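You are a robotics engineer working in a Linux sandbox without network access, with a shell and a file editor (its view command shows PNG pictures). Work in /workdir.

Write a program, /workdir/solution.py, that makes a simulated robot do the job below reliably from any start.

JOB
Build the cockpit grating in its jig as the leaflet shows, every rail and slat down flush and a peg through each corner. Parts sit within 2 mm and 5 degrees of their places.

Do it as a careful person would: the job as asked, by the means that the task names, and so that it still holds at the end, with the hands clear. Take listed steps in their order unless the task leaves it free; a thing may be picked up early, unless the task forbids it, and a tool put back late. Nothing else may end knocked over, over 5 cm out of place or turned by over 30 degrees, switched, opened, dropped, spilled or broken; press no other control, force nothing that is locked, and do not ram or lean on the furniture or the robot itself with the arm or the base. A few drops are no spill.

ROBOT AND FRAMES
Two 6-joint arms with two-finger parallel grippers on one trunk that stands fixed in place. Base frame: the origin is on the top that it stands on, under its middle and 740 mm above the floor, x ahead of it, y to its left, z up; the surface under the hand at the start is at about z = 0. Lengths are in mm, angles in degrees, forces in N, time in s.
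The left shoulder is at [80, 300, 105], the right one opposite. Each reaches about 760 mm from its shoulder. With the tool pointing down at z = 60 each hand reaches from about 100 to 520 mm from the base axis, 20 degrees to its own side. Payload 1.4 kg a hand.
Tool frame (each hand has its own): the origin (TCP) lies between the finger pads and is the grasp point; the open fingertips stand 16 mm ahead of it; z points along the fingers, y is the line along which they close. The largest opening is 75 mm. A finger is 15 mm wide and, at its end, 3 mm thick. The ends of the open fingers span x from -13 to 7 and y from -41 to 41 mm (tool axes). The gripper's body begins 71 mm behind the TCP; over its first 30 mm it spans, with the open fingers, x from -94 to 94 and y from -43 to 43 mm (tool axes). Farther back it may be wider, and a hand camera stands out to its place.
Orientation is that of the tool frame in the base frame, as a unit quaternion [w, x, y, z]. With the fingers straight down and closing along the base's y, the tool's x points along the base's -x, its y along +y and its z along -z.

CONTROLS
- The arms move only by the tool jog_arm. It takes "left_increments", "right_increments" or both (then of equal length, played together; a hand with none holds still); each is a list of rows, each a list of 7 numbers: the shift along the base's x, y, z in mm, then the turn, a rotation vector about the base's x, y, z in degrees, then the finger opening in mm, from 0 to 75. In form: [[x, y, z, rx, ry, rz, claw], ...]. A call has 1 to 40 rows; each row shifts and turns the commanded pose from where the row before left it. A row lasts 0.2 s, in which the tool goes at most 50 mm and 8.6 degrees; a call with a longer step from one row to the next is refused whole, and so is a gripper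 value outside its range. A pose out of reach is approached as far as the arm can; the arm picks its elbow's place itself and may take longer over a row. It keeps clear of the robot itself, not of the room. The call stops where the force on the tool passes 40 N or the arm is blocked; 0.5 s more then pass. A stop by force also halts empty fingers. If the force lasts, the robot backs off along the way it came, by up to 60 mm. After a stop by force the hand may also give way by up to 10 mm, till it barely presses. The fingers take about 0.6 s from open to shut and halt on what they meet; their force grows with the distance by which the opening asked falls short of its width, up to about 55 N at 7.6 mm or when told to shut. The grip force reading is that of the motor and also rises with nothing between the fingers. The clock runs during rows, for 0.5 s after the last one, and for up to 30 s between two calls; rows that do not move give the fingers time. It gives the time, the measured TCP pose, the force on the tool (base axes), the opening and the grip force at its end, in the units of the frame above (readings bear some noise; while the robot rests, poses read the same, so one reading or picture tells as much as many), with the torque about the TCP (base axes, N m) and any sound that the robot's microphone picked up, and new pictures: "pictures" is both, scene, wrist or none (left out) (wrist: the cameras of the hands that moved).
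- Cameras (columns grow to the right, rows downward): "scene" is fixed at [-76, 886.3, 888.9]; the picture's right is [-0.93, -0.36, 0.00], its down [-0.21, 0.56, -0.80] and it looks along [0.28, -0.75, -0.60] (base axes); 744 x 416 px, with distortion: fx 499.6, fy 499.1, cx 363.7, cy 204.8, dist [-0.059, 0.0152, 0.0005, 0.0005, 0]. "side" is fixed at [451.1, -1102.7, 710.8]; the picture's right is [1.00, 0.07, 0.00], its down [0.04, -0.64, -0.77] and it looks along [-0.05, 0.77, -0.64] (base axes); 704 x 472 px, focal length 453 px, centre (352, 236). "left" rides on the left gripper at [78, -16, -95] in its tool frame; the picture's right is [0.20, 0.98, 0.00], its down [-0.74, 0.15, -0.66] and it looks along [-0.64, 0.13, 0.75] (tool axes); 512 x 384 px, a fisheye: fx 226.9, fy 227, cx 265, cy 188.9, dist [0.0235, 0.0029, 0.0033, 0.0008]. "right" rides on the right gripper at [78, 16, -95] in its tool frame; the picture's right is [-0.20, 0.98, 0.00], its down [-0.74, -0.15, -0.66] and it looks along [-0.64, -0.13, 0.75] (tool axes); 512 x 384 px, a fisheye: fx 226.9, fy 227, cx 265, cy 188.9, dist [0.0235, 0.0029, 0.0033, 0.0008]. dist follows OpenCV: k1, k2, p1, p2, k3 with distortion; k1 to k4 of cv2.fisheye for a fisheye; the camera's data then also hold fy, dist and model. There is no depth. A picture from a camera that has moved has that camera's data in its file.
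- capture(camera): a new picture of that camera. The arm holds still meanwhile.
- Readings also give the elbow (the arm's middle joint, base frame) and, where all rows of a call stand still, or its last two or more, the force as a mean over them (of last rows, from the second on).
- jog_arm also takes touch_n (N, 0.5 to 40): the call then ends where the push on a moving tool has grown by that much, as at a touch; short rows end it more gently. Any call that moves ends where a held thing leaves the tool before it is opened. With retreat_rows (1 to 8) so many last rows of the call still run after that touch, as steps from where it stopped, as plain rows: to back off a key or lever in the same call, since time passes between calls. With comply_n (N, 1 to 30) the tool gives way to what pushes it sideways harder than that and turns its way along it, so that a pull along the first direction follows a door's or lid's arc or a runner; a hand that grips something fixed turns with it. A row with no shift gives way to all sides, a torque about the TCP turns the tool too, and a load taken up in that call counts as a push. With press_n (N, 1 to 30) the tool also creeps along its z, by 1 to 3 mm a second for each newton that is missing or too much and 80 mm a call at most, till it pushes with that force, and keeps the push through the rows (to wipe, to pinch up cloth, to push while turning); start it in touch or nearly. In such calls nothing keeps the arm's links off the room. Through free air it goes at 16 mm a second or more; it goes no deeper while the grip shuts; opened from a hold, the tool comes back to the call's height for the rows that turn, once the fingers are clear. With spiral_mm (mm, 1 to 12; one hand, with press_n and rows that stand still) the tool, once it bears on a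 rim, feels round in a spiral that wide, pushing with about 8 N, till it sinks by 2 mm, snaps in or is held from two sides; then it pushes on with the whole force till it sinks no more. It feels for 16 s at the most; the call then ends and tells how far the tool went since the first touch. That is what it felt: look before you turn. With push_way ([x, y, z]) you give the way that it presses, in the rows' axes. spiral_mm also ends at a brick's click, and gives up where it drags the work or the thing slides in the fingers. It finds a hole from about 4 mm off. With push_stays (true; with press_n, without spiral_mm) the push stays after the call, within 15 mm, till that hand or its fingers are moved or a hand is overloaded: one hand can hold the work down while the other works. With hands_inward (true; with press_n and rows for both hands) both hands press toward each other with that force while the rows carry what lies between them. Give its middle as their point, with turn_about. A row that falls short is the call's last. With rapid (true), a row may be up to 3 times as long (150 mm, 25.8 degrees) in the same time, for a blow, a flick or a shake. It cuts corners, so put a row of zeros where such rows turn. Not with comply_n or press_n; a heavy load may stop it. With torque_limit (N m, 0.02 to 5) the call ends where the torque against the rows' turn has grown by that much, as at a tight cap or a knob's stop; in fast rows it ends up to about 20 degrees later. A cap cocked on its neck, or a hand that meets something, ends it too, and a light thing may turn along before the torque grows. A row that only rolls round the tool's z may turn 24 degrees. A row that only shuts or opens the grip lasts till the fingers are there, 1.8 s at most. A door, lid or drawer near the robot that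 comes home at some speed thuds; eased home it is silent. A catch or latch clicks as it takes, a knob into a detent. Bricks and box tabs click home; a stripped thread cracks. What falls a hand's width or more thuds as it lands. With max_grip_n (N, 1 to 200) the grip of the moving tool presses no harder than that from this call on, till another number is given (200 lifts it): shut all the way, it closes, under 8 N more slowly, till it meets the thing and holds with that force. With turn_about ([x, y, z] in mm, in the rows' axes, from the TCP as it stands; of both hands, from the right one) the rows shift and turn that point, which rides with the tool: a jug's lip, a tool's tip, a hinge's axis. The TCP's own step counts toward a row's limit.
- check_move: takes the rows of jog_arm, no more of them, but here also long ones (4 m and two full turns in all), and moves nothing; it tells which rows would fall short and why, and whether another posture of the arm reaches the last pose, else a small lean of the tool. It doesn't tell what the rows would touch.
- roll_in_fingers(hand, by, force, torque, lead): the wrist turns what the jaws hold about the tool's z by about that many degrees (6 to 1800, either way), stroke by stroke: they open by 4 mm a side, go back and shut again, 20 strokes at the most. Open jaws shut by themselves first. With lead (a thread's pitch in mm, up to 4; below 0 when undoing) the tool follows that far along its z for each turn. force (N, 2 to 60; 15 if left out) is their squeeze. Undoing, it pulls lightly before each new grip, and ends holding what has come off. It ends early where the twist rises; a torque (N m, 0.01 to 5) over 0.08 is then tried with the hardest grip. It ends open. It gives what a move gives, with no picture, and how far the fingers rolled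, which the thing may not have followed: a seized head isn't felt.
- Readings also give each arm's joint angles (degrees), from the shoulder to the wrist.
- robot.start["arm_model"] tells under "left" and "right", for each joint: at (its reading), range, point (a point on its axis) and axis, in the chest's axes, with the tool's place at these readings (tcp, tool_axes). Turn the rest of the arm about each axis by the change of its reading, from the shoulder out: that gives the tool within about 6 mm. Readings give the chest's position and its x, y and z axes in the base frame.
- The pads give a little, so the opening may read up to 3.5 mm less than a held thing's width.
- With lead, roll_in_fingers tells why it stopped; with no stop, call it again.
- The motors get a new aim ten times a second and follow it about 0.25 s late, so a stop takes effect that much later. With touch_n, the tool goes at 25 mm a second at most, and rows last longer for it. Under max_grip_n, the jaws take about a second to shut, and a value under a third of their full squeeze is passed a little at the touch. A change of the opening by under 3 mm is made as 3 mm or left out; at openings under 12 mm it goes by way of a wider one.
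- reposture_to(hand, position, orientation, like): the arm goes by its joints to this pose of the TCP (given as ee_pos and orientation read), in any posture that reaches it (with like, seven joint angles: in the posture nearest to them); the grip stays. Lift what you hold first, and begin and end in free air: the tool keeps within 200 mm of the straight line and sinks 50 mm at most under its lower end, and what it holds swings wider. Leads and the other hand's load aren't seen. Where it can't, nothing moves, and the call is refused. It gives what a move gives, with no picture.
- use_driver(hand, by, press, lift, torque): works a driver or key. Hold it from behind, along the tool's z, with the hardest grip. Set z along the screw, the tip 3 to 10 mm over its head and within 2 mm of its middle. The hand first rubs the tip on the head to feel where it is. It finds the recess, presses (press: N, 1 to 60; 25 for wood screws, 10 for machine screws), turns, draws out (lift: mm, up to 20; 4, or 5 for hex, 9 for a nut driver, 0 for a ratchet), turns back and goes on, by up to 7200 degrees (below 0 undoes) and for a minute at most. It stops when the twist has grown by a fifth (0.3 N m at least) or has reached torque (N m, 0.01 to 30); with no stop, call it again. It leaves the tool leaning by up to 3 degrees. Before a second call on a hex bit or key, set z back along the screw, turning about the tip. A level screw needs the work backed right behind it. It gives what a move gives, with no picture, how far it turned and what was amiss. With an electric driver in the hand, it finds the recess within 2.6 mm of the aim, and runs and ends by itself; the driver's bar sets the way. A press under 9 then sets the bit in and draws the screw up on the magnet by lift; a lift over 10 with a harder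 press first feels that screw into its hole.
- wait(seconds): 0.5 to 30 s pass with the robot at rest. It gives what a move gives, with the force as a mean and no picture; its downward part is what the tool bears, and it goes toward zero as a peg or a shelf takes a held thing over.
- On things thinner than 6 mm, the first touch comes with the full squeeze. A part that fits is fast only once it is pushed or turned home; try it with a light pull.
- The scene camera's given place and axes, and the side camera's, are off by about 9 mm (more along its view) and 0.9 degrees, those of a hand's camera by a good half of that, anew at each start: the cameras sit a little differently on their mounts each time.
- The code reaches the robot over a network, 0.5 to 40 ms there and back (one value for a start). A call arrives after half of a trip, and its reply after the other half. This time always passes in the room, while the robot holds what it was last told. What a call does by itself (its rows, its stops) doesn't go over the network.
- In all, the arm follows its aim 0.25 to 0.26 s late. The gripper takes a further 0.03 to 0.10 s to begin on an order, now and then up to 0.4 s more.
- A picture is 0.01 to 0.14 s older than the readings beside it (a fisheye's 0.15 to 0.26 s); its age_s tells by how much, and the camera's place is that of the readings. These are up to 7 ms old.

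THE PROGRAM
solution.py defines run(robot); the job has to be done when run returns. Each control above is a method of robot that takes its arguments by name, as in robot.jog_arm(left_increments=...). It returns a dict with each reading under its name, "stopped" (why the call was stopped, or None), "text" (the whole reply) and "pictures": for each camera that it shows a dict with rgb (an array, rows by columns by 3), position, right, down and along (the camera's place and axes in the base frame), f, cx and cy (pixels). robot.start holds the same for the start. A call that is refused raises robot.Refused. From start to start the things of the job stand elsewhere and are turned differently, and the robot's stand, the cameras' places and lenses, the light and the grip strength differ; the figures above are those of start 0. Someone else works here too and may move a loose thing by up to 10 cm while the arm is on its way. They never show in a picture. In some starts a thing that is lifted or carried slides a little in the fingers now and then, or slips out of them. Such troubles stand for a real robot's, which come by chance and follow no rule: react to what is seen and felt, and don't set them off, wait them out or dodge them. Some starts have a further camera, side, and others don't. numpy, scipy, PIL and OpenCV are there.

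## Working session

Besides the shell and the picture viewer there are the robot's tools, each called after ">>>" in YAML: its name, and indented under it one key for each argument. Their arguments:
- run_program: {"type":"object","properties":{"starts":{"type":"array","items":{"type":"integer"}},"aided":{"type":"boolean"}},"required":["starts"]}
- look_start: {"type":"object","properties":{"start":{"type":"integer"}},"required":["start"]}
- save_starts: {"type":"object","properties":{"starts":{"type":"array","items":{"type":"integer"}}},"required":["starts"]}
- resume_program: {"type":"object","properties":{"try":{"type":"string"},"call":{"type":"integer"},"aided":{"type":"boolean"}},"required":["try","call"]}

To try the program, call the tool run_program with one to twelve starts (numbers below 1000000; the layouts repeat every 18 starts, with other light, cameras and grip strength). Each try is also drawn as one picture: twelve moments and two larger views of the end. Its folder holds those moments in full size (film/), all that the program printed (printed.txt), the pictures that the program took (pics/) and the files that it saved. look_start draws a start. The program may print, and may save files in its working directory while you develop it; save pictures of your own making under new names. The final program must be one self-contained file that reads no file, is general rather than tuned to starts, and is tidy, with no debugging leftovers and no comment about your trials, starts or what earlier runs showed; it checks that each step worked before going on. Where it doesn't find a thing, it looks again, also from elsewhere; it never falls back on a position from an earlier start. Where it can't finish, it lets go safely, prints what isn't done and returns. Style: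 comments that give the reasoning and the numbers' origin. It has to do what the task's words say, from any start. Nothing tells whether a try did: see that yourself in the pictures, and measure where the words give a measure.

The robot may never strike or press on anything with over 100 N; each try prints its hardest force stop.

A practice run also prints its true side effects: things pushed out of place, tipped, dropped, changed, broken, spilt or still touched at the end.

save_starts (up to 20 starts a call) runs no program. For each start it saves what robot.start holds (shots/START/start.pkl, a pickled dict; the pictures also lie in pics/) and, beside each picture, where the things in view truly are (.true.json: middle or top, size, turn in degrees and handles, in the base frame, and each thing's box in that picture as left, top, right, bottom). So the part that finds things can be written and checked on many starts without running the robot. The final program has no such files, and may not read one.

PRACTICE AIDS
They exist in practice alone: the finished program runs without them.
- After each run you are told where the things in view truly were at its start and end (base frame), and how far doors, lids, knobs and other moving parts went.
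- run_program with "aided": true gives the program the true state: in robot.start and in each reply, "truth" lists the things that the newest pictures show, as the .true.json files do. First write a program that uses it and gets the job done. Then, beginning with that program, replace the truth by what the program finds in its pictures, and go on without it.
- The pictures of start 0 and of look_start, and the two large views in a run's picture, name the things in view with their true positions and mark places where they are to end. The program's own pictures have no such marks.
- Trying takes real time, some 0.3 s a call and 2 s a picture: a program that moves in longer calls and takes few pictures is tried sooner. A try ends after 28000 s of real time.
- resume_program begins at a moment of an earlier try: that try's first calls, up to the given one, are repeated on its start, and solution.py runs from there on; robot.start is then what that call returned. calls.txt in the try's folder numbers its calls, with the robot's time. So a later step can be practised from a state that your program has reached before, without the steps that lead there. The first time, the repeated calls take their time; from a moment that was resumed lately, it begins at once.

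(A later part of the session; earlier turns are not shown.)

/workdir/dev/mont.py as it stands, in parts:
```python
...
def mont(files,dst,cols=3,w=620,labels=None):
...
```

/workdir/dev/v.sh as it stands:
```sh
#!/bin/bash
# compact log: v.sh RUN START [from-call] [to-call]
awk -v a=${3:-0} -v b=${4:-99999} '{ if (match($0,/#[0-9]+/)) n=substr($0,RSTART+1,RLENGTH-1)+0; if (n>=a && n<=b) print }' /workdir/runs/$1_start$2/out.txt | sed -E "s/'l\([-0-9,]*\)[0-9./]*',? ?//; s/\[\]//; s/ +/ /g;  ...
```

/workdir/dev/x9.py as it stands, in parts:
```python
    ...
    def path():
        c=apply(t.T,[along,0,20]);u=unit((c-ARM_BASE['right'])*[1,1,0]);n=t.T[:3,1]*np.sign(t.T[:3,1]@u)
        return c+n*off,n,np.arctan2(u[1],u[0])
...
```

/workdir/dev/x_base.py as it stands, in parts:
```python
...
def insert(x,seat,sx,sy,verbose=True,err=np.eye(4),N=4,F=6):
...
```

```bash
cd /workdir && cat dev/trace.py; cat src/45_search.py
```

```text
# ---- development tracer (not part of the solution)
import pickle,time,os,traceback,resource
np.set_printoptions(precision=1,suppress=True,linewidth=220)
def P(*a):
    with open('out.txt','a') as f: print(*a,file=f)
def show(T): return '[%.1f %.1f %.1f|%.1f %.1f %.1f]'%(*T[:3,3],*(rot_vector(T[:3,:3])/DEG))
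def nm(t): return ''.join(w[0] for w in t.kind.split())+'(%d,%d)'%tuple(t.centre[:2])
class Counter:
    def __init__(s,robot,n=0): s.r=robot;s.n=n;s.start=robot.start;s.Refused=robot.Refused;s.truth=robot.start.get('truth');s.t=robot.start.get('time_s',0);s.worst=0
    def __getattr__(s,k):
        f=getattr(s.r,k)
        def g(**kw):
            o=f(**kw);s.n+=1;s.t=o.get('time_s',s.t)
            if o.get('truth'): s.truth=o['truth']
            if o.get('stopped') or re.search('reach|meet|thud|heard|sound|left the',o.get('text','')): P('   !!',s.n,o.get('stopped'),'|',re.findall(r'[^\n]*(?:reach|meet|thud|heard|sound|left the)[^\n]*',o['text'])[:2])
            return o
        return g
def overlay(view,s=1.5):
    m=view.edges;im=cv2.resize(view.rgb[:,:,::-1],None,fx=s,fy=s,interpolation=cv2.INTER_CUBIC)
    if m is not None:
        for (u,v),w,e in zip(m.uv,m.weight,m.telling):
            cv2.circle(im,(int((u+.5)*s*8-4),int((v+.5)*s*8-4)),6,(0,255,0) if w>.3 else (0,0,255) if e else (255,0,0),-1,cv2.LINE_AA,3)
    return im
def freeze(j):
    th=lambda t:(t.kind,t.T,t.seat)
    return dict(n=j.robot.n,P=j.scene.P,cal={h:c.values for h,c in j.scene.calibrations.items()},things=[th(t) for t in j.scene.things],bench=j.scene.bench,
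        arms={h:{**{k:v for k,v in vars(a).items() if k not in('robot','calibration','load','reply')},'reply':{k:v for k,v in a.reply.items() if k!='pictures'}} for h,a in j.arms.items()},
        load=j.active and j.active.load and {**vars(j.active.load),'thing':th(j.active.load.thing)},trip=j.trip and tuple(j.trip)[1:],active=j.active and j.active.hand,
        job={k:v for k,v in vars(j).items() if k not in('robot','scene','arms','planner','trip','active')},failures=j.planner.failures)
def thaw(j,d):
    def th(k,T,seat): t=Thing(k,T);t.seat=seat;return t
    j.robot.n=d['n'];j.scene.P=d['P'];j.scene.bench=d['bench'];j.scene.things=[th(*t) for t in d['things']];vars(j).update(d['job']);j.planner.failures=d['failures']
    for h in HANDS: j.scene.calibrations[h].values=d['cal'][h];vars(j.arms[h]).update(d['arms'][h])
    j.active=d['active'] and j.arms[d['active']]
    if d['load']: l=j.active.load=Load.__new__(Load);vars(l).update(d['load']);l.thing=th(*l.thing)
    j.trip=d['trip'] and Trip(d['load'] and l.thing,*d['trip'])
def wrap(cls,name,before=None,after=None):
    f=getattr(cls,name)
    def g(s,*a,**k):
        if before: before(s,*a,**k)
        o=f(s,*a,**k)
        if after: after(s,o,*a,**k)
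        return o
    setattr(cls,name,g)
def at(j): return '#%d t%d'%(j.robot.n,j.robot.t)
def saw(j,v,arm,slack=1):
    d=twist_between(np.eye(4),arm.drift,v.eye);e=v.edges
    low=[nm(t)+'%.2f/%d'%e.agreement(t) for t in e.things if e.agreement(t)[1]>10 and e.agreement(t)[0]<.55] if e else 'NO EDGES'
    P('    look',j.robot.n,'drift %.2f %.1f'%(np.linalg.norm(d[:3])/DEG,np.linalg.norm(d[3:])),('hold '+show(arm.hold@j.trip.grip)+' %.2f/%d'%e.agreement(arm.load.thing)) if arm.load and e else '',low or '')
    if arm.load and getattr(j,'_place',None) is not None and slack==1 and (inverse(j._place)@arm.load.thing.T)[2,3]<45: P('      at',show(inverse(j._place)@arm.load.thing.T))
    if slack>1 and arm.load: P('      END',show(inverse(j._place)@arm.load.thing.T),'F',arm.reply[arm.hand+'_contact_force'])
    cv2.imwrite('o%04d.jpg'%j.robot.n,overlay(v),[cv2.IMWRITE_JPEG_QUALITY,80])
wrap(Job,'look',after=saw)
def fetching(j,t):
    j._place=None;G=t.grip;T=t.thing.T@t.turn@G
    P(at(j),'FETCH',nm(t.thing),t.hand,'tip',apply(G,TIP),'tilt %.0f'%(np.arccos(-T[2,2])/DEG),'askew %.0f'%(np.arcsin(T[2,1])/DEG),'spots',len(t.places)-len(t.seats),'q',(j.arms[t.hand].calibration.joints(T)/DEG).round())
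wrap(Job,'fetch',fetching)
wrap(Job,'set_down',lambda j,a,p,g:P(at(j),'SETDOWN',show(p),g))
wrap(Job,'put_in',lambda j,a,p,g,n:P(at(j),'PUTIN',a.load.thing.kind,n,'gap',g,'q',(a.joints(p@inverse(a.hold))/DEG).round()))
def working(j,a,p,m): j._place=p;P('  ',at(j),'WORK',m)
wrap(Job,'work_in',working)
def accepted(j,t,n):
    c=min([k for k in j.robot.truth if k['name']==t.kind],key=lambda k:np.linalg.norm(k['centre']-t.centre),default=None) if j.robot.truth else None
    P('  ',at(j),'ACCEPT?',nm(t),np.array(j.misfit(t,n)),('truth',c['centre'],c['tilt'],c['foot_top_z']) if c else '')
wrap(Job,'accept',accepted)
wrap(Job,'swing',lambda j,p:P(at(j),'SWING',nm(p.thing),round(heading(p.thing.T)/DEG),p.hand,'to',show(p.end),'tilt',(np.arccos(-(p.thing.T@p.tools)[:,2,2])/DEG).round()))
wrap(Job,'lose',lambda j,t:P('  ',at(j),'LOST',nm(t)))
wrap(Job,'inspect',lambda j,p:P(at(j),'INSPECT',p),lambda j,o,p:P('    absent',{k:j.scene.absent(k) for k in KIT if j.scene.absent(k)},'last',[nm(t)+show(t.T) for t in j.scene.things[-1:]]))
for _n in('first_survey','survey'): wrap(Job,_n,after=lambda j,o:P(at(j),'SURVEYED absent',{k:j.scene.absent(k) for k in KIT if j.scene.absent(k)},'leads',np.round(j.leads).tolist(),'fingers',list(j.finger_pictures)))
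wrap(Job,'recover',lambda j:P('  ',at(j),'MISHAP',traceback.format_exc().strip().split('\n')[-1][-150:]))
def glided(a,o,T,stride=0,within=np.inf):
    if within<2: P('    glide miss %.1f'%a.miss(T),end_note(a,T))
def end_note(a,T): return show(inverse(T)@a.tool) if a.miss(T)>2 else ''
wrap(Arm,'glide',after=glided)
wrap(Arm,'grip',after=lambda a,o,c:c==0 and a.opening>3 and P('    gripped',a.opening))
def stepping(j):
    pickle.dump(freeze(j),open('state_%d.pkl'%j.robot.n,'wb'))
    if STOP(j): raise KeyboardInterrupt
STOP=lambda j:False
RESUME=None
wrap(Job,'step',stepping)
def run(robot):
    if RESUME: 
        d=pickle.load(open('/workdir/runs/'+RESUME,'rb'));robot.start={**pickle.load(open('/workdir/shots/0/start.pkl','rb'))}
    j=Job(Counter(robot))
    if RESUME: thaw(j,d)
    if 'MOCK' in globals(): MOCK.job=j
    try: MAIN(j)
    except KeyboardInterrupt: print('stopped by tracer')
    except Exception: P(traceback.format_exc());raise
    P(at(j),'END cpu %d mem %d'%(time.process_time(),resource.getrusage(resource.RUSAGE_SELF).ru_maxrss/1024),'open',{k:j.planner.open_seats(k) for k in SEATS if j.planner.open_seats(k)})
MAIN=lambda j:j.run()
# ---------------------------------------------------------------- finding things

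IS_BENCH, IS_WOOD, IS_TEAK, IS_PALE, IS_PAPER = range(5)


class Chart:
    """A grid over all of the bench that the arms can reach."""
    LOW, HIGH = np.array([-250.0, -1150]), np.array([1000.0, 1150])

    def __init__(self, cell):
        self.cell, self.size = cell, tuple(((self.HIGH - self.LOW) / cell).astype(int))

    def xy(self):
        return self.LOW + self.cell * np.moveaxis(np.indices(self.size), 0, -1)

    def index(self, points):
        cells = np.nan_to_num((points[..., :2] - self.LOW) / self.cell + 0.5).astype(int)
        return cells[..., 0].clip(0, self.size[0] - 1), cells[..., 1].clip(0, self.size[1] - 1)

    def fill(self, image, points, value):
        """Set the cells under the convex hull of these points."""
        corners = ((points[:, :2] - self.LOW) / self.cell * 16)[:, ::-1].round().astype(np.int32)
        return cv2.fillConvexPoly(image, cv2.convexHull(corners), float(value), shift=4)

    def outline(self, points):
        return self.fill(np.zeros(self.size, np.uint8), points, 1) > 0

    def grow(self, image, by):
        size = 2 * round(by / self.cell) + 1
        disc = cv2.getStructuringElement(cv2.MORPH_ELLIPSE, (size, size))
        return cv2.dilate(image.astype(np.float32), disc).astype(image.dtype)

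    def paint(self, views, stuff, heights, screens=()):
        """For each cell how much it looks like this stuff at all of these heights; 0.5 where unseen.

        What stands upright covers its cell at each height, whereas its slanted image beside the cell
        doesn't. Near views from above count most. Screens are tall things that hide the bench.
        """
        total, weights = np.zeros(self.size), np.zeros(self.size)
        for view in views:
            near = np.nonzero(np.hypot(*np.moveaxis(self.xy - view.eye[:2], -1, 0)) < 1.9 * view.eye[2])
            value, weight = 1.0, 1.0
            for z in heights:
                points = np.c_[self.xy[near], np.full(len(near[0]), z)]
                pixels = view.project(points)
                value = np.minimum(value, look_up(view.stuff[stuff], pixels) / 255)
                weight = weight * ramp(view.margin(pixels), 2, 6)
            distance = np.linalg.norm(points - view.eye, axis=1)
            if screens:
                weight *= cast(screens, view.eye, (points - view.eye) / distance[:, None])[2] < 0
            weight *= (view.eye[2] / distance) ** 3 * (350 / distance) ** 2
            total[near] += weight * value
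            weights[near] += weight
        return (total + 0.5e-3) / (weights + 1e-3)

    def match(self, layers, centres, template, angles):
        """Lay a template on each centre at each angle; the best score (0 to 1) of each, and its pose.

        A template's rows are x, y, layer and weight, which is negative where the layer is to be empty.
        """
        cells = np.flatnonzero(centres)
        weights = (template[:, 3] / np.abs(template[:, 3]).sum()).astype(np.float32)
        flat = np.array(layers, np.float32).ravel() - 0.5
        scores = np.zeros((len(angles), len(cells)))
        for row, angle in zip(scores, angles):
            steps = (template[:, :2] @ rot_z(angle)[:2, :2].T / self.cell).round()
            offsets = (steps @ [self.size[1], 1] + template[:, 2] * centres.size).astype(int)
            row += 0.5 + flat.take(cells[:, None] + offsets, mode="clip") @ weights
        places = np.c_[self.xy.reshape(-1, 2)[cells], 0 * cells]
        return scores.max(0), pose(rot_z(angles[scores.argmax(0)]), places)


def group(xs, ys, weight, layer=0):
    """Rows of a template that share this weight."""
    points = np.array(list(itertools.product(xs, ys)), float)
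    return np.c_[points, np.tile([layer, weight / len(points)], (len(points), 1))]


def oblong(length, width, gap):
    """The template of an oblong whose edges are tested `gap` inside and outside."""
    x, y, both = length / 2, width / 2, np.array([-1, 1])
    along, across = np.linspace(gap - x, x - gap, 14), np.linspace(gap - y, y - gap, 3)
    return np.concatenate([group(along, across, 0.3), group(along, both * (y + gap), -0.3),
                           *(group(both * (x + k * gap), across, -np.sign(k) * 0.1) for k in (-2.5, -1, 1, 2.5))])


def disc(radius):
    ring = Dowel.ring(np.arange(8) * np.pi / 4)[:, :2]
    return np.concatenate([np.c_[ring * radius * share, np.tile([0, weight], (8, 1))]
                           for share, weight in ((0, 0.5), (0.45, 1), (1.7, -1.2))])


def sight_jig(view):
    """How well one view shows the jig's board, and where it seems to lie."""
    chart = Chart(8.0)
    board = chart.paint([view], IS_PALE, [BOARD_TOP])
    centres = cv2.blur(board, (15, 15)) > 0.6
    if not centres.any():
        return 0.0, None
    scores, poses = chart.match([board], centres, oblong(*2 * SHAPES[JIG].hi[:2], 16), np.arange(-90, 90, 3) * DEG)
    return scores.max(), poses[scores.argmax()]


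def align_jig(view, T):
    """Tilt and shift the jig till its board covers the pale pixels, by breeding from the best draws.

    An uncalibrated camera is some degrees off, too far for the edges to be told from their neighbours'.
    """
    v, u = (k * 5 for k in np.nonzero(view.free[::5, ::5] > 3))
    rays = view.rays(np.c_[u, v])

    def inside(poses, rays):
        """How far within the board's outline each ray meets its plane."""
        eye, rays = apply(inverse(poses), view.eye)[..., None, :], rays @ poses[..., :3, :3]
        at = eye + rays * (BOARD_TOP - eye[..., 2:]) / np.minimum(rays[..., 2:], -1e-3)
        return (SHAPES[JIG].hi[:2] - np.abs(at[..., :2])).min(-1)

    near = np.abs(inside(T, rays)) < 60
    pale = view.stuff[IS_PALE][v[near], u[near]] / 255 - 0.4
    rng = np.random.default_rng(0)
    scale = spread(5, [20, 20, 25])
    mean, covariance = np.zeros(6), np.diag(scale ** 2)
    for _ in range(14):
        draws = rng.multivariate_normal(mean, covariance, 300)
        poses = T @ pose(rot_x(draws[:, 0]) @ rot_y(draws[:, 1]) @ rot_z(draws[:, 2]), draws[:, 3:])
        best = np.argsort(((draws / scale) ** 2).sum(1) - ramp(inside(poses, rays[near]), -5, 5) @ pale)[:45]
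        covariance = (draws[best] - mean).T @ (draws[best] - mean) / len(best)
        mean = draws[best].mean(0)
    return poses[best[0]]


ON_THE_BENCH = spread([0.03, 0.03, 2.5], [3, 3, 0.1])
# The pictures bear out 0.7 to 1 of the edges of a thing that is there, and up to 0.45 of one that isn't.
SURE = 0.55


def calibrate_on_jig(scene, views):
    """Find the jig and, from it, both arms' errors."""
    sightings = [sight_jig(view) for view in views]
    for k in np.argsort([-score for score, _ in sightings]):
        view, (score, T) = views[k], sightings[k]
        if score < 0.72:
            break
        T = align_jig(view, T)
        trial = Thing(JIG, T)
        if confirm(scene, [view], trial, spread(1.5, [4, 4, 10])) < 0.5:
            continue
        if not scene.jig:
            scene.add(Thing(JIG, pose(rot_z(heading(T)), T[:3, 3] * [1, 1, 0])), ON_THE_BENCH * [1, 1, 10, 30, 30, 1])
        jig = scene.jig
        seen = inverse(view.T) @ trial.T @ pose(rot_z(np.pi * (trial.T[:3, 0] @ jig.T[:3, 0] < 0)))
        for _ in range(2):
            view.reset()
            scene.place_roughly(view, jig, view.T @ seen, spread(2.0, 8.0))
        scene.observe(view, tries=2)


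def confirm(scene, views, thing, doubt):
    """Fit a supposed thing to the views that show it best; the share of its edges that they bear out."""
    covariance, matched, count = np.diag(doubt ** 2), 0.0, 0
    others = [other for other in scene.things if other.kind != JIG or thing.kind != JIG]
    for view in sorted(views, key=lambda view: -view.sight_of(thing))[:3]:
        T = view.T
        edges = view.best_fit([thing], block_diag(np.diag(spread(0.1, 0.7) ** 2), covariance), [*others, thing])
        view.T = T
        if edges:
            covariance = edges.covariance[6:, 6:]
            share, n = edges.agreement(thing)
            matched, count = matched + share * n, count + n
    return matched / (count + 5)


def find_leaflet(scene, views):
    """The card leans back, so its template has a row of points on each of several levels."""
    chart, levels = Chart(8.0), np.array([12, 60, 110, 160])
    layers = [chart.paint(views, IS_PAPER, [z]) for z in levels] + [chart.paint(views, IS_BENCH, [0])]
    half, back = SHAPES[LEAFLET].hi[1], levels * LEAFLET_LEAN[0, 2] / LEAFLET_LEAN[2, 2]
    along, beside = np.linspace(15 - half, half - 15, 12), np.array([-20 - half, 20 + half])
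    template = np.concatenate([group([x], ys, weight, k) for k, x in enumerate(back)
                               for ys, weight in ((along, 1), (beside, -0.7))]
                              + [group([-12], along, 1, len(levels)), group([12], along, -1, len(levels))])
    centres = (layers[0] > 0.5) & chart.grow(layers[-1] > 0.6, 30)
    if centres.any():
        scores, poses = chart.match(layers, centres, template, np.arange(0, 360, 3) * DEG)
        leaflet = Thing(LEAFLET, poses[scores.argmax()] @ LEAFLET_LEAN)
        if scores.max() > 0.68:
            confirm(scene, views, leaflet, spread([0.4, 0.4, 2], [6, 6, 1]))
            scene.add(leaflet, spread(0.4, [3, 3, 1]))


def find_bench(scene, views):
    """The outline of the blue patch round the jig. The benches next to it hold wooden things too."""
    chart = Chart(8.0)
    blue = (chart.paint(views, IS_BENCH, [0], scene.of_kind(LEAFLET)) > 0.7) | chart.outline(scene.jig.corners)
    blue = ~chart.grow(~blue, 8)
    _, labels, stats, _ = cv2.connectedComponentsWithStats(blue.astype(np.uint8))
    largest = labels == 1 + stats[1:, cv2.CC_STAT_AREA].argmax()
    scene.bench = cv2.convexHull(chart.xy[largest].astype(np.float32))[:, 0]


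def hole_is_dark(views, rack, x):
    """An empty hole shows under half of the brightness of the wood beside it, a peg in it more."""
    points, trial = apply(rack.T, np.array([[x, 0, 20], [x - 14, 0, 20], [x + 14, 0, 20]])), Thing(PEG, rack.T @ shift(x))
    ratios, weights = [0.0], [0.05]
    for view in views:
        hole, *beside = look_up(view.rgb[..., 1], view.project(points)).astype(float)
        ratios.append(min(1, hole / max(*beside, 1)))
        weights.append(view.sight_of(trial) ** 3 * (view.margin(view.project(points)).min() > 3))
    return np.average(ratios, weights=weights) < 0.55


def find_parts(scene, views):
    """Look for the things of the kit that are absent, in what the known ones leave unexplained.

    Returns the places where something wooden seems to be that couldn't be made out.
    """
    chart, screens, unclear = Chart(2.5), scene.of_kind(LEAFLET), []
    board, bench = chart.outline(scene.jig.corners), chart.outline(scene.bench)
    stops = np.any([chart.outline(apply(scene.jig.T, box_corners(lo, hi)))
                    for lo, hi in zip(SHAPES[JIG].los[1:], SHAPES[JIG].his[1:])], axis=0)

    def candidates(kinds, heights, least):
        """Score, kind, size, place and the resting poses of that size, for all that matches a template."""
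        layer = np.where(board, chart.paint(views, IS_TEAK, np.add(heights, BOARD_TOP)),
                         chart.paint(views, IS_WOOD, heights, screens))
        known = chart.grow(np.any([stops, ~bench] + [chart.outline(thing.corners) for thing in scene.things
                                                     if thing.kind != JIG], axis=0), 3)
        layer[known] = np.minimum(layer[known], 0.4)
        centres = (layer > 0.55) & ~known
        for kind in kinds if centres.any() else ():
            rests = resting_poses(kind)[:1] if max(heights) > BAR_HEIGHT else resting_poses(kind)[kind == PEG:]
            sizes = [tuple(np.ptp(Thing(kind, T).corners, axis=0)[:2].round()) for T in rests]
            for size in set(sizes):
                template = oblong(*size, 4.0 if size[1] > 15 else 3.0) if size[0] > size[1] else disc(size[0] / 2)
                scores, poses = chart.match([layer], centres, template, np.arange(0, 180, 2.5) * DEG)
                poses[:, 2, 3] = BOARD_TOP * board[centres]
                options = [T for T, own in zip(rests, sizes) if own == size]
                yield from ((score, kind, size, T, options) for score, T in zip(scores, poses) if score > least)

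    def search(kinds, heights, least, doubt):
        kinds = [kind for kind in kinds if scene.absent(kind)]
        found = sorted(candidates(kinds, heights, least), key=lambda entry: -entry[0]) if kinds else []
        while found:
            # All kinds and postures that explain this patch about as well are rivals for it.
            best, kind, _, T, options = found[0]
            patch, rivals = chart.grow(chart.outline(Thing(kind, T @ options[0]).corners), 5), {}
            here = [patch[chart.index(entry[3][:3, 3])] for entry in found]
            for score, kind, size, T, options in itertools.compress(found, here):
                if score > best - 0.05:
                    rivals.setdefault((kind, size), [Thing(kind, T @ rest) for rest in options])
            trials = sum(rivals.values(), [])
            shares = [confirm(scene, views, trial, doubt) + 0.04 * (trial.T[2, 2] > 0.9) for trial in trials]
            winner, sure = trials[np.argmax(shares)], max(shares) > SURE
            if sure:
                scene.add(winner, ON_THE_BENCH)
            else:
                unclear.append(winner.centre)
            found = [entry for entry, inside in zip(found, here)
                     if scene.absent(entry[1]) and not (inside and (sure or entry[1:3] in rivals))]

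    search((*BARS, RACK), (5, 15), 0.75, ON_THE_BENCH)
    for rack, x in itertools.product(scene.of_kind(RACK), RACK_HOLES):
        peg = Thing(PEG, rack.T @ shift(x, 0, RACK_FLOOR))
        if scene.absent(PEG) and all(other.distance(peg.centre[None]) > 3 for other in scene.of_kind(PEG)):
            if not hole_is_dark(views, rack, x):
                scene.add(peg, ON_THE_BENCH)
    search([PEG], (7, 17, 27), 0.68, 2 * ON_THE_BENCH)
    search([PEG], (6,), 0.75, ON_THE_BENCH * [1, 1, 4, 1, 1, 1])
    return [place for place in unclear if min(thing.distance(place[None]) for thing in scene.things) > 5]
```

```bash
cd /workdir && dev/v.sh 024 12 | grep -v "look [0-9]* drift [0-9. ]*$" | head -150
```

```text
#50 t78 SURVEYED absent {} leads fingers []
#50 t78 FETCH lr(358,-28) right tip [29.5 -0 4.2] tilt 0 askew 0 spots 0 q [ 41. 34. -6. -30 1. -49.]
 look 55 drift 0.15 0.7 ['cp(661,-535)0.46/15']
 glide miss 2.0 
 gripped 31.7
 look 63 drift 0.16 0.8 hold [-1.2 0.1 -1.3|0.7 -0.3 -0.0] 0.79/102 
#63 t111 PUTIN long rail 0 gap 9.0 q [ 30 30 -3. -29. 1. -31.]
 look 65 drift 0.19 0.9 hold [-1.3 0.3 -1.3|1.0 -0.1 -0.0] 0.71/104 
 #65 t114 WORK (-1, 1)
 look 68 drift 0.22 0.9 hold [-1.1 0.3 -1.5|1.3 0.0 0.0] 0.66/93 
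 at [-6.0 2.1 20.5|6.7 1.1 -0.1]
 glide miss 1.0 
 look 72 drift 0.45 2.1 hold [-1.1 0.3 -1.4|1.5 0.3 0.1] 0.63/91 ['cp(661,-535)0.55/24']
 END [0.5 0.7 -0.4|1.1 0.0 0.1] F [-0.8, 0.5, 5.0]
 #76 t132 ACCEPT? lr(394,-104) [0.8 0 ] ('truth', [394.0, -101.0, 22.0], 0, [12.0, 32.0])
#76 t132 FETCH lr(396,40) right tip [-25.5 0 4.5] tilt 10 askew 0 spots 0 q [ 47. 45. -26. -28. -7. -48.]
 look 80 drift 0.14 0.4 ['cs(530,-698)0.39/21', 'lb(275,313)0.54/15']
 glide miss 1.7 
 gripped 31.7
 look 88 drift 0.12 0.4 hold [-0.9 -0.1 -0.7|-0.0 0.0 0.1] 0.77/147 
#88 t145 PUTIN long rail 1 gap 9.0 q [ 3. 11. 23. -45. -1. -4.]
 look 90 drift 0.14 0.8 hold [-0.9 0.1 1.5|0.3 2.0 -0.0] 0.72/152 
 #90 t148 WORK (1, 1)
 look 93 drift 0.11 1.0 hold [-0.8 0.2 0.9|0.3 2.2 0.1] 0.67/146 
 at [1.4 2.2 19.7|6.9 -0.8 0.3]
 glide miss 2.1 [-0.4 -0.2 -1.4|0.0 -0.2 -0.2]
 look 99 drift 0.46 1.3 hold [-1.0 0.1 0.8|-0.1 2.3 0.2] 0.63/149 
 END [-0.6 -0.4 -0.3|0.1 0.4 -0.0] F [1.0, -0.2, 6.3]
 #103 t169 ACCEPT? lr(392,-284) [ 0.8 -0.2] ('truth', [394.0, -280.0, 22.0], 0, [12.0, 32.0])
#103 t169 FETCH sr(134,-524) right tip [-25.5 0 4.5] tilt 10 askew -0 spots 0 q [-70 -4. 40 -39. -11. -92.]
 glide miss 0.7 
 gripped 31.5
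 look 112 drift 0.08 0.3 hold [-0.2 0.2 -3.3|0.4 -0.2 -0.5] 0.69/155 
#112 t182 PUTIN short rail 1 gap 9.0 q [ 13. 48. -34. -18. 10 76.]
 look 115 drift 0.21 1.0 hold [-0.2 0.1 -3.0|0.3 1.8 -0.2] 0.69/145 ['lb(275,313)0.49/36']
 #115 t192 WORK (1, -1)
 look 118 drift 0.05 0.6 hold [-0.1 0.2 -3.1|0.4 1.8 -0.1] 0.57/139 ['lb(275,313)0.42/29']
 at [3.8 -0.8 22.4|0.5 -1.5 -0.1]
 glide miss 2.0 [1.7 -0.5 -0.6|0.1 0.1 -0.1]
 look 124 drift 0.31 2.4 hold [-0.2 0.3 -3.2|0.4 1.3 -0.0] 0.52/125 ['lb(275,313)0.37/21', 'sr(525,-195)0.52/125']
 END [-0.2 0.7 -0.5|0.1 0.0 0.3] F [1.2, -0.3, 5.3]
 look 128 drift 0.10 1.1 ['lb(275,313)0.49/26']
 #128 t213 ACCEPT? sr(525,-196) [1.1 1. ] ('truth', [526.0, -191.0, 22.0], 0, [12.0, 32.0])
#128 t213 FETCH sr(309,-461) right tip [29.5 -0 4.2] tilt 0 askew 0 spots 0 q [-36. 11. 26. -39. -1. -56.]
 glide miss 1.0 
 gripped 31.5
 look 137 drift 0.25 0.4 hold [0.4 0.2 -2.4|0.0 -0.2 -0.1] 0.73/112 
#137 t227 PUTIN short rail 0 gap 9.0 q [ 33. -4. 40 -37. 0 56.]
 look 139 drift 0.07 0.6 hold [0.5 0.2 -2.6|0.3 -0.0 -0.2] 0.61/96 ['cs(464,-393)0.45/27']
 #139 t235 WORK (-1, -1)
 look 141 drift 0.25 1.2 hold [0.5 0.2 -2.6|0.5 -0.1 -0.1] 0.68/90 
 at [-4.4 -3.1 23.2|0.5 1.5 -0.1]
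 glide miss 2.1 [-0.4 -0.3 -0.8|-0.0 -0.3 0.4]
 look 147 drift 0.20 1.3 hold [0.7 0.4 -2.9|0.7 0.1 0.1] 0.59/96 
 END [1.5 0.7 -0.0|0.5 -0.7 -0.0] F [2.3, 3.5, 4.8]
 look 151 drift 0.12 0.4 ['cs(463,-393)0.51/26']
 #151 t254 ACCEPT? sr(262,-193) [1.2 0.7] ('truth', [264.0, -191.0, 22.0], 0, [12.0, 32.0])
#151 t254 FETCH cp(234,-386) right tip [-4. 0 19.2] tilt 0 askew 0 spots 0 q [-18. -7. 42. -36. -0 40.]
 look 153 drift 0.21 0.9 ['cs(463,-393)0.26/16']
 glide miss 0.8 
 gripped 10.4
 look 162 drift 0.07 0.7 hold [0.6 -0.0 -0.6|0.0 -2.9 -0.0] 0.91/9 
#162 t267 PUTIN corner peg 0 gap 9.0 q [ 17. -6. 37. -30 -2. 43.]
 look 164 drift 0.28 0.4 hold [0.9 0.0 -1.1|-0.0 -2.8 -0.0] 0.17/9 ['lb(275,313)0.52/77']
 #164 t269 WORK (1, -1)
 look 166 drift 0.20 0.6 hold [1.3 0.1 -1.7|-0.1 -2.8 -0.0] 0.31/9 ['cs(511,-450)0.52/74', 'cs(463,-393)0.52/129', 'lb(275,313)0.52/70']
 at [3.5 1.7 32.2|-0.0 -12.8 0.9]
 glide miss 0.9 
 look 169 drift 0.29 2.7 hold [1.3 0.1 -1.7|-0.1 -2.9 -0.0] 0.46/1 ['cs(511,-450)0.53/85', 'lb(275,313)0.51/78']
 END [-3.7 -0.6 9.9|-0.4 0.9 0.1] F [1.9, 1.2, 12.7]
 #171 t282 WORK (-1, -1)
 look 173 drift 0.35 0.6 hold [1.1 -0.0 -1.2|-0.1 -2.7 -0.0] 0.05/8 ['lb(275,313)0.51/184']
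 at [-1.3 -1.5 30.8|0.1 12.5 -0.1]
 glide miss 0.5 
 look 176 drift 0.36 2.1 hold [1.2 -0.0 -1.2|-0.1 -2.8 -0.0] 0.56/1 ['cs(511,-450)0.53/87', 'lb(275,313)0.47/69']
 END [-4.9 0.1 9.5|-0.3 1.3 0.5] F [1.1, 1.9, 12.8]
 #178 t294 WORK (1, -1)
 look 180 drift 0.12 0.7 hold [1.6 -0.0 -1.2|-0.1 -2.7 -0.0] 0.15/9 ['cs(511,-450)0.51/78', 'cs(463,-392)0.54/125', 'lb(275,313)0.52/67']
 at [3.0 -0.1 33.0|-0.1 -12.6 0.3]
 glide miss 1.0 
 look 183 drift 0.33 2.9 hold [1.8 0.0 -1.3|-0.1 -2.8 -0.0] 0.58/1 ['cs(511,-450)0.51/94', 'lb(275,313)0.52/79']
 END [-6.0 -0.0 12.1|0.1 0.9 -0.2] F [1.9, 1.3, 16.4]
 #185 t307 WORK (-1, -1)
 look 187 drift 0.48 0.9 hold [1.8 0.0 -1.1|-0.1 -2.7 -0.0] 0.06/10 
 at [-2.3 -1.4 31.9|0.1 12.3 -0.3]
 glide miss 0.9 
 look 190 drift 0.48 2.4 hold [1.7 0.0 -1.1|-0.1 -2.7 -0.0] 0.77/1 ['cs(511,-450)0.51/94', 'lb(275,313)0.47/78']
 END [-5.6 0.1 9.7|-0.3 2.0 0.2] F [1.7, 0.2, 14.2]
 #192 t320 MISHAP <run_path>.Mishap: the part doesn't go in
#192 t320 PUTIN corner peg 0 gap 9.0 q [ 11. -2. 34. -31. -1. 18.]
 look 194 drift 0.60 1.0 hold [2.4 0.1 -2.0|-0.1 -2.9 -0.0] 0.15/10 
 #194 t324 WORK (1, -1)
 look 196 drift 0.09 0.7 hold [2.4 0.1 -2.0|-0.1 -3.0 -0.0] 0.24/11 ['cp(661,-534)0.47/23', 'cp(259,-282)0.24/11']
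 at [1.9 0.7 31.2|-0.1 -12.7 -0.4]
 glide miss 1.0 
 look 199 drift 0.23 2.2 hold [2.7 0.1 -2.1|-0.1 -3.2 -0.0] 0.37/2 ['lr(393,-284)0.30/11']
 END [-8.2 -0.0 14.3|-0.1 1.3 -0.4] F [1.7, 2.0, 17.3]
 #201 t337 WORK (-1, -1)
 look 203 drift 0.41 0.6 hold [2.8 0.1 -1.7|-0.1 -3.1 -0.0] 0.13/9 
 at [-3.4 -1.0 31.6|0.2 12.6 -0.6]
 glide miss 1.1 
 look 206 drift 0.37 2.5 hold [2.9 0.2 -1.5|-0.1 -2.6 -0.0] 0.02/7 
 END [-16.3 0.1 12.8|-0.6 4.1 0.1] F [0.8, -0.2, 19.0]
 #208 t349 WORK (1, -1)
 look 211 drift 0.09 0.7 hold [3.2 0.2 -1.5|-0.1 -2.8 -0.0] 0.07/10 
 at [3.6 -0.5 30.4|0.0 -13.2 0.2]
 glide miss 1.1 
 look 214 drift 0.39 1.7 hold [3.5 0.4 -1.6|-0.1 -2.5 -0.0] 0.09/9 
 END [-16.4 0.2 11.7|-1.0 3.5 0.1] F [1.2, 0.3, 14.4]
 #216 t363 WORK (-1, -1)
 look 218 drift 0.26 0.9 hold [3.7 0.3 -1.5|-0.1 -2.4 -0.0] 0.09/12 ['cp(262,-281)0.09/12']
 at [-2.5 -0.7 31.6|0.1 12.6 -0.3]
 glide miss 0.9 
 look 222 drift 0.41 1.0 hold [3.8 0.4 -1.3|-0.1 -2.2 -0.0] 0.00/7 ['lr(393,-284)0.27/24']
 END [5.2 -1.2 14.1|-0.3 -1.7 -0.2] F [0.7, 1.0, 20.1]
 #224 t377 MISHAP <run_path>.Mishap: the part doesn't go in
#224 t377 SETDOWN [281.1 -362.6 0.0|0.0 0.0 7.6] 9.0
 look 226 drift 0.15 0.7 hold [3.7 0.4 -1.3|-0.1 -2.2 -0.0] 0.00/13 ['cp(283,-360)0.00/13']
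 at [-19.3 -79.5 39.4|-0.3 -0.3 -21.1]
 look 232 drift 0.12 1.1 ['cs(463,-392)0.37/25', 'cp(282,-360)0.33/37']
#232 t386 FETCH cp(414,-387) right tip [-4. 0 19.2] tilt 0 askew -0 spots 0 q [ -9. 29. -2. -29. -0 34.]
 glide miss 0.8 
 gripped 10.4
 look 243 drift 0.12 0.4 hold [-1.3 -0.1 -2.8|0.1 -0.3 0.0] 0.65/8 ['sr(262,-192)0.40/13']
#243 t398 PUTIN corner peg 2 gap 9.0 q [ 8. 43. -28. -17. -0 96.]
 #245 t402 LOST cp(282,-360)
 look 245 drift 0.13 0.2 hold [-1.3 -0.1 -2.9|0.1 -0.3 0.0] 0.22/8 ['cs(511,-450)0.50/18', 'cs(463,-392)0.36/64', 'cp(282,-360)0.00/26']
 #245 t402 WORK (-1, -1)
 look 247 drift 0.40 0.3 hold [-1.1 -0.2 -2.8|0.1 -0.2 0.0] 0.10/8 ['cs(364,-444)0.52/60', 'cs(583,-471)0.47/18', 'cs(463,-392)0.46/65', 'sr(526,-196)0.55/27']
 at [-2.3 -0.6 32.0|-0.1 12.8 0.1]
 glide miss 2.6 [-1.6 -0.9 -1.8|-0.0 0.0 -0.3]
 look 253 drift 0.52 3.6 hold [-1.1 -0.2 -2.8|0.1 -0.2 0.0] 0.02/1 ['cs(511,-450)0.33/15', 'cs(463,-392)0.41/66', 'sr(526,-196)0.33/26']
 END [-0.6 0.3 1.3|-0.0 0.3 -0.0] F [2.1, 1.0, 9.0]
 look 257 drift 0.22 1.3 ['cs(511,-450)0.44/16', 'cs(365,-444)0.54/34', 'cs(463,-392)0.42/66']
 #257 t418 ACCEPT? cp(524,-286) [ 1.1 -0.8] ('truth', [526.0, -281.0, 29.0], 0, [12.0, 46.0])
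#257 t418 INSPECT [ 282.2 -360.8 17. ]
 look 259 drift 0.05 0.7 ['sr(262,-192)0.47/28']
 absent {} last ['cp(283,-362)[267.0 -363.7 5.9|-4.1 89.9 4.1]']
#261 t429 FETCH cp(371,-330) right tip [-4. 0 19.2] tilt 0 askew -0 spots 0 q [ 1. 16. 16. -34. -0 51.]
 glide miss 1.0 
 gripped 10.4
 look 273 drift 0.14 1.0 hold [0.0 -0.1 2.8|0.0 -0.0 0.0] 0.10/14 ['cp(372,-330)0.10/14']
#273 t448 PUTIN corner peg 1 gap 9.0 q [ 53. 9. 20 -31. 1. 51.]
 look 275 drift 0.13 1.2 hold [-0.1 -0.2 2.6|0.0 -0.1 0.0] 0.08/13 ['sr(262,-192)0.51/65', 'cp(263,-104)0.08/13']
 #275 t452 WORK (1, -1)
 look 277 drift 0.13 0.9 hold [-0.1 -0.1 2.5|-0.0 -0.1 -0.0] 0.28/12 ['cp(263,-101)0.28/12']
 at [4.1 -0.3 31.6|-0.2 -12.5 0.7]
 glide miss 0.8 
 look 280 drift 0.33 2.0 hold [-0.1 -0.1 2.5|-0.0 -0.1 -0.0] 0.07/1 ['sr(262,-192)0.34/49']
 END [-1.6 -0.7 8.9|-0.5 -0.1 -0.6] F [-0.3, 2.4, 12.8]
```

```bash
cd /workdir && dev/v.sh 024 12 280 | grep -v "look [0-9]* drift [0-9. ]*$" | head -70; ls runs/024_start12 | head -30; python dev/mont.py 2>&1 | tail -3; cat dev/mont.py dev/up.py dev/lib.py
```

```text
 #282 t464 WORK (-1, -1)
 look 284 drift 0.12 0.4 hold [-0.1 -0.1 2.5|-0.1 -0.3 -0.0] 0.06/11 ['sr(262,-192)0.51/66', 'cp(263,-101)0.06/11']
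 at [-3.3 -0.4 31.6|-0.1 12.3 -0.3]
 glide miss 0.5 
 look 287 drift 0.59 2.6 hold [-0.1 -0.1 2.5|-0.1 -0.3 -0.0] 0.00/1 ['sr(262,-192)0.46/48']
 END [-2.2 0.7 0.1|1.0 1.1 0.3] F [1.2, 0.3, 6.9]
 look 291 drift 0.10 0.9 ['sr(262,-192)0.44/57']
 #291 t477 ACCEPT? cp(263,-102) [ 1. -0.] ('truth', [262.0, -101.0, 29.0], 0, [12.0, 46.0])
#291 t477 FETCH cp(661,-534) right tip [ 3.9 0 19.2] tilt 46 askew 0 spots 0 q [-21. 56. -39. -66. -1. -2.]
 look 293 drift 0.20 0.4 ['pr(459,-599)0.53/17']
 glide miss 2.2 [-1.8 -0.9 -0.7|0.1 -0.1 -0.0]
 gripped 10.4
 look 303 drift 0.15 0.8 hold [4.2 0.3 1.2|-0.2 0.5 0.2] 0.26/27 ['cp(664,-533)0.26/27']
#303 t493 PUTIN corner peg 3 gap 9.0 q [ 22. 22. 14. -85. 5. 4.]
 look 305 drift 0.14 0.9 hold [4.3 0.5 1.0|-0.1 0.5 0.1] 0.14/26 ['cp(525,-106)0.14/26']
 #305 t496 WORK (1, -1)
 look 308 drift 0.21 0.7 hold [4.4 0.5 0.9|-0.1 0.5 0.1] 0.08/26 ['j(394,-193)0.49/30', 'lr(395,-103)0.43/82', 'sr(526,-195)0.44/166', 'cp(525,-105)0.08/26']
 at [2.2 0.0 31.0|-0.1 -13.1 -0.1]
 glide miss 0.4 
 look 312 drift 0.86 3.2 hold [4.4 0.5 0.9|-0.1 0.5 0.1] 0.00/1 ['j(394,-193)0.36/30', 'lr(395,-103)0.42/108', 'sr(526,-195)0.47/164']
 END [-2.2 1.0 -0.1|0.6 0.2 0.3] F [0.4, -0.6, 7.9]
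 #316 t512 LOST cp(527,-104)
 look 316 drift 0.13 1.1 ['j(394,-193)0.37/30', 'sr(526,-195)0.41/172', 'cp(527,-104)0.11/29']
#316 t512 INSPECT [ 527.4 -104.9 31.5]
 look 318 drift 0.25 0.9 ['sr(526,-195)0.46/35']
 look 320 drift 0.33 0.8 ['lr(395,-103)0.53/134']
 absent {'corner peg': 1} last ['cp(263,-102)[263.3 -102.3 12.3|0.0 0.1 104.3]']
#356 t591 SURVEYED absent {'corner peg': 1} leads fingers []
#390 t661 SURVEYED absent {'corner peg': 1} leads fingers []
#424 t731 SURVEYED absent {} leads [[638.0, -852.0, 17.0], [663.0, -851.0, 17.0]] fingers 
#425 t744 END cpu 90 mem 225 open {'corner peg': [0, 3], 'long bearer': [0, 1, 2], 'cross slat': [0, 1, 2, 3, 4]}
calls.txt
film
film.png
o0052.jpg
o0055.jpg
o0063.jpg
o0065.jpg
o0068.jpg
o0072.jpg
o0076.jpg
o0078.jpg
o0080.jpg
o0088.jpg
o0090.jpg
o0093.jpg
o0099.jpg
o0103.jpg
o0105.jpg
o0107.jpg
o0112.jpg
o0115.jpg
o0118.jpg
o0124.jpg
o0128.jpg
o0130.jpg
o0132.jpg
o0137.jpg
o0139.jpg
o0141.jpg
o0147.jpg
import sys,cv2,numpy as np
def mont(files,dst,cols=3,w=620,labels=None):
    ims=[]
    for i,f in enumerate(files):
        im=cv2.imread(f) if isinstance(f,str) else f
        im=cv2.resize(im,(w,int(im.shape[0]*w/im.shape[1])),interpolation=cv2.INTER_AREA if w<im.shape[1] else cv2.INTER_CUBIC)
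        if labels: cv2.putText(im,str(labels[i]),(5,18),0,0.6,(0,255,255),2)
        ims.append(im)
    h=max(i.shape[0] for i in ims)
    rows=(len(ims)+cols-1)//cols
    out=np.zeros((rows*h,cols*w,3),np.uint8)
    for i,im in enumerate(ims): out[i//cols*h:i//cols*h+im.shape[0],i%cols*w:i%cols*w+w]=im
    cv2.imwrite(dst,out)
import sys,cv2
def up(src,dst,box=None,s=2):
    im=cv2.imread(src)
    if box: im=im[box[1]:box[3],box[0]:box[2]]
    cv2.imwrite(dst,cv2.resize(im,None,fx=s,fy=s,interpolation=cv2.INTER_CUBIC))
if __name__=='__main__':
    a=sys.argv
    up(a[1],a[2],[int(x) for x in a[4:8]] if len(a)>4 else None,float(a[3]))
import sys,glob,pickle,json,time
sys.path.insert(0,'/workdir/dev')
for _f in sorted(glob.glob('/workdir/src/*.py')): exec(compile(open(_f).read(),_f,'exec'))
np.set_printoptions(precision=2,suppress=True,linewidth=200)
from mont import mont
def overlay(view,m,s=2):
    im=cv2.resize(view.rgb[:,:,::-1],None,fx=s,fy=s,interpolation=cv2.INTER_CUBIC)
    if m is not None:
        for (u,v),w,e in zip(m.uv,m.weight,m.telling):
            cv2.circle(im,(int((u+.5)*s*8-4),int((v+.5)*s*8-4)),8,(0,255,0) if w>.3 else (0,0,255) if e else (255,0,0),-1,cv2.LINE_AA,3)
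    return im
```

```bash
cd /workdir && python -c "
import sys;sys.path.insert(0,'dev')
from mont import mont
n=[162,164,166,169,173,176]
mont(['runs/024_start12/o%04d.jpg'%k for k in n],'/tmp/a.png',3,640,n)"; ls runs/024_start12/pics | head -5; ls runs/024_start12/pics | wc -l
```

```text
000_left.json
000_left.png
000_right.json
000_right.png
000_scene.json
302
```

View /tmp/a.png

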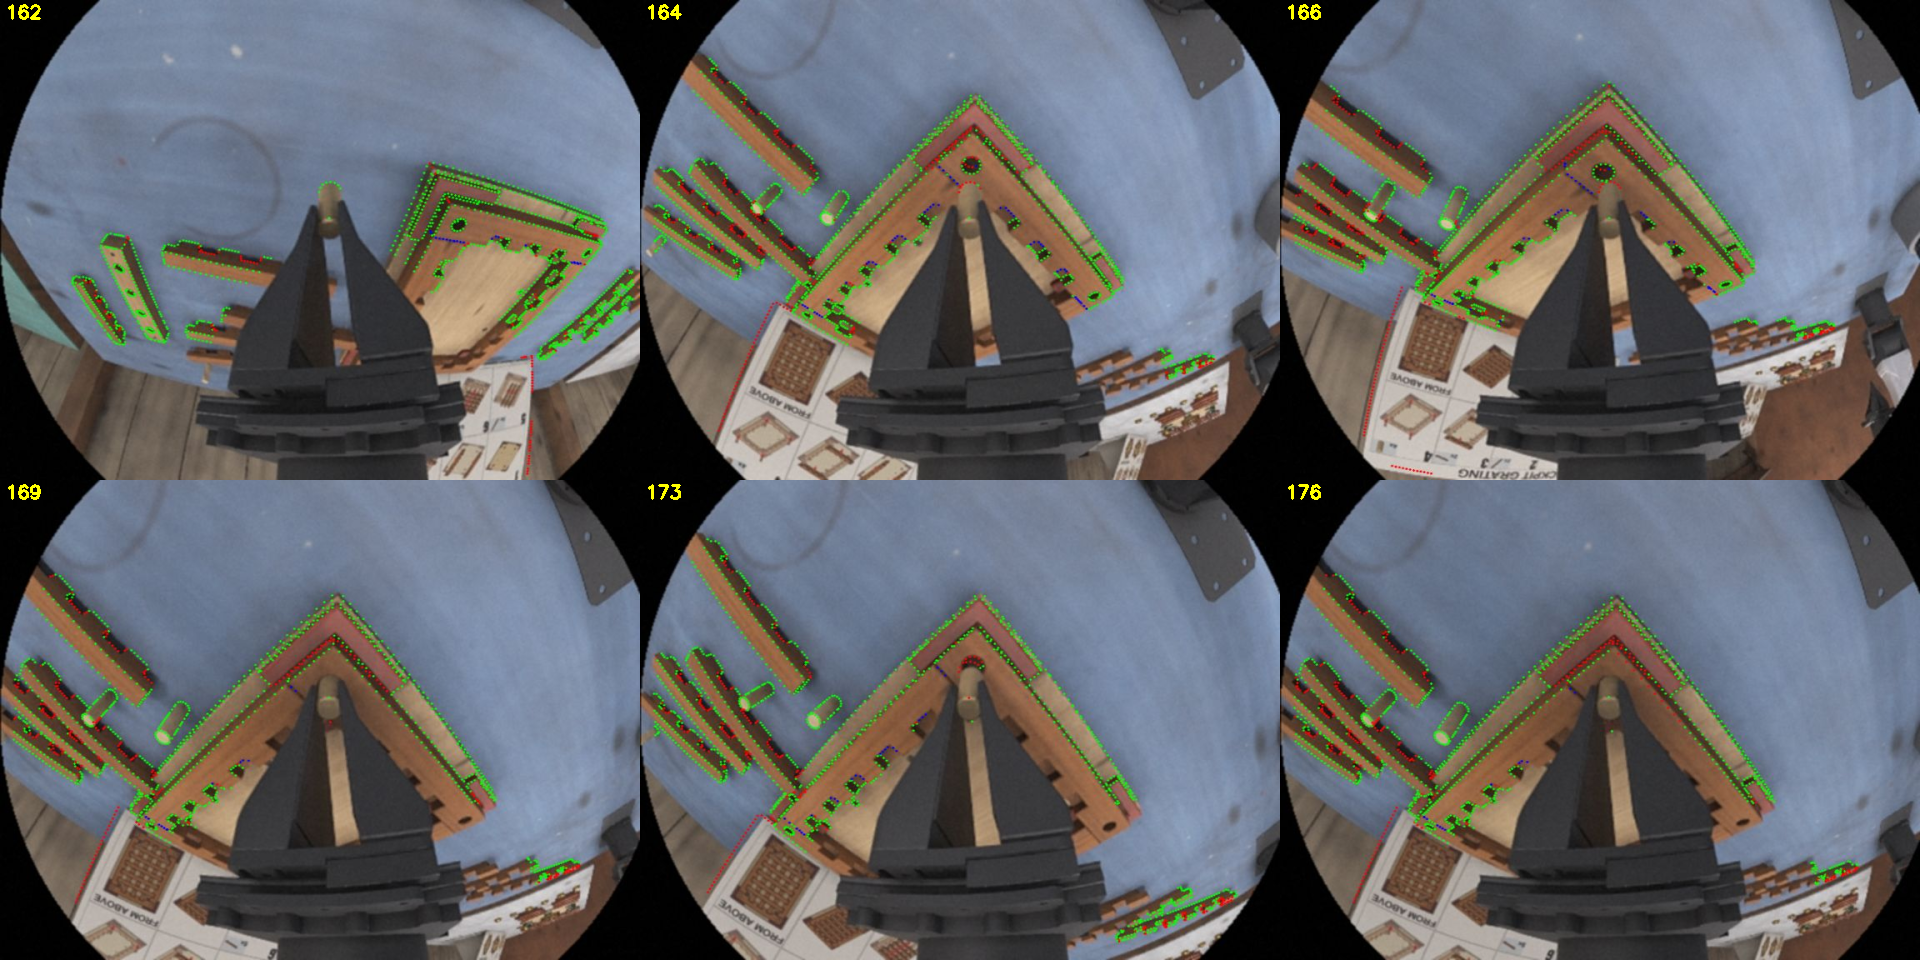

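```bash
cd /workdir && python -c "
import sys,cv2;sys.path.insert(0,'dev')
from mont import mont
n=[190,196,199,203,206,214,222,312,316]
ims=[cv2.imread('runs/024_start12/o%04d.jpg'%k)[60:400,200:600] for k in n]
mont(ims,'/tmp/a.png',3,640,n)"; ls runs/024_start12 | grep -v "^o0\|state_"; tail -5 runs/024_start12/calls.txt; ls runs/024_start12/film
```

```text
calls.txt
film
film.png
out.txt
pics
printed.txt
solution.py
421 729.0 s jog_arm
422 729.0 s capture
423 731.4 s jog_arm
424 731.5 s capture
425 744.6 s jog_arm
00_0s.png
01_24s.png
02_52s.png
03_105s.png
04_136s.png
05_176s.png
06_235s.png
07_295s.png
08_367s.png
09_483s.png
10_604s.png
11_745s.png
```

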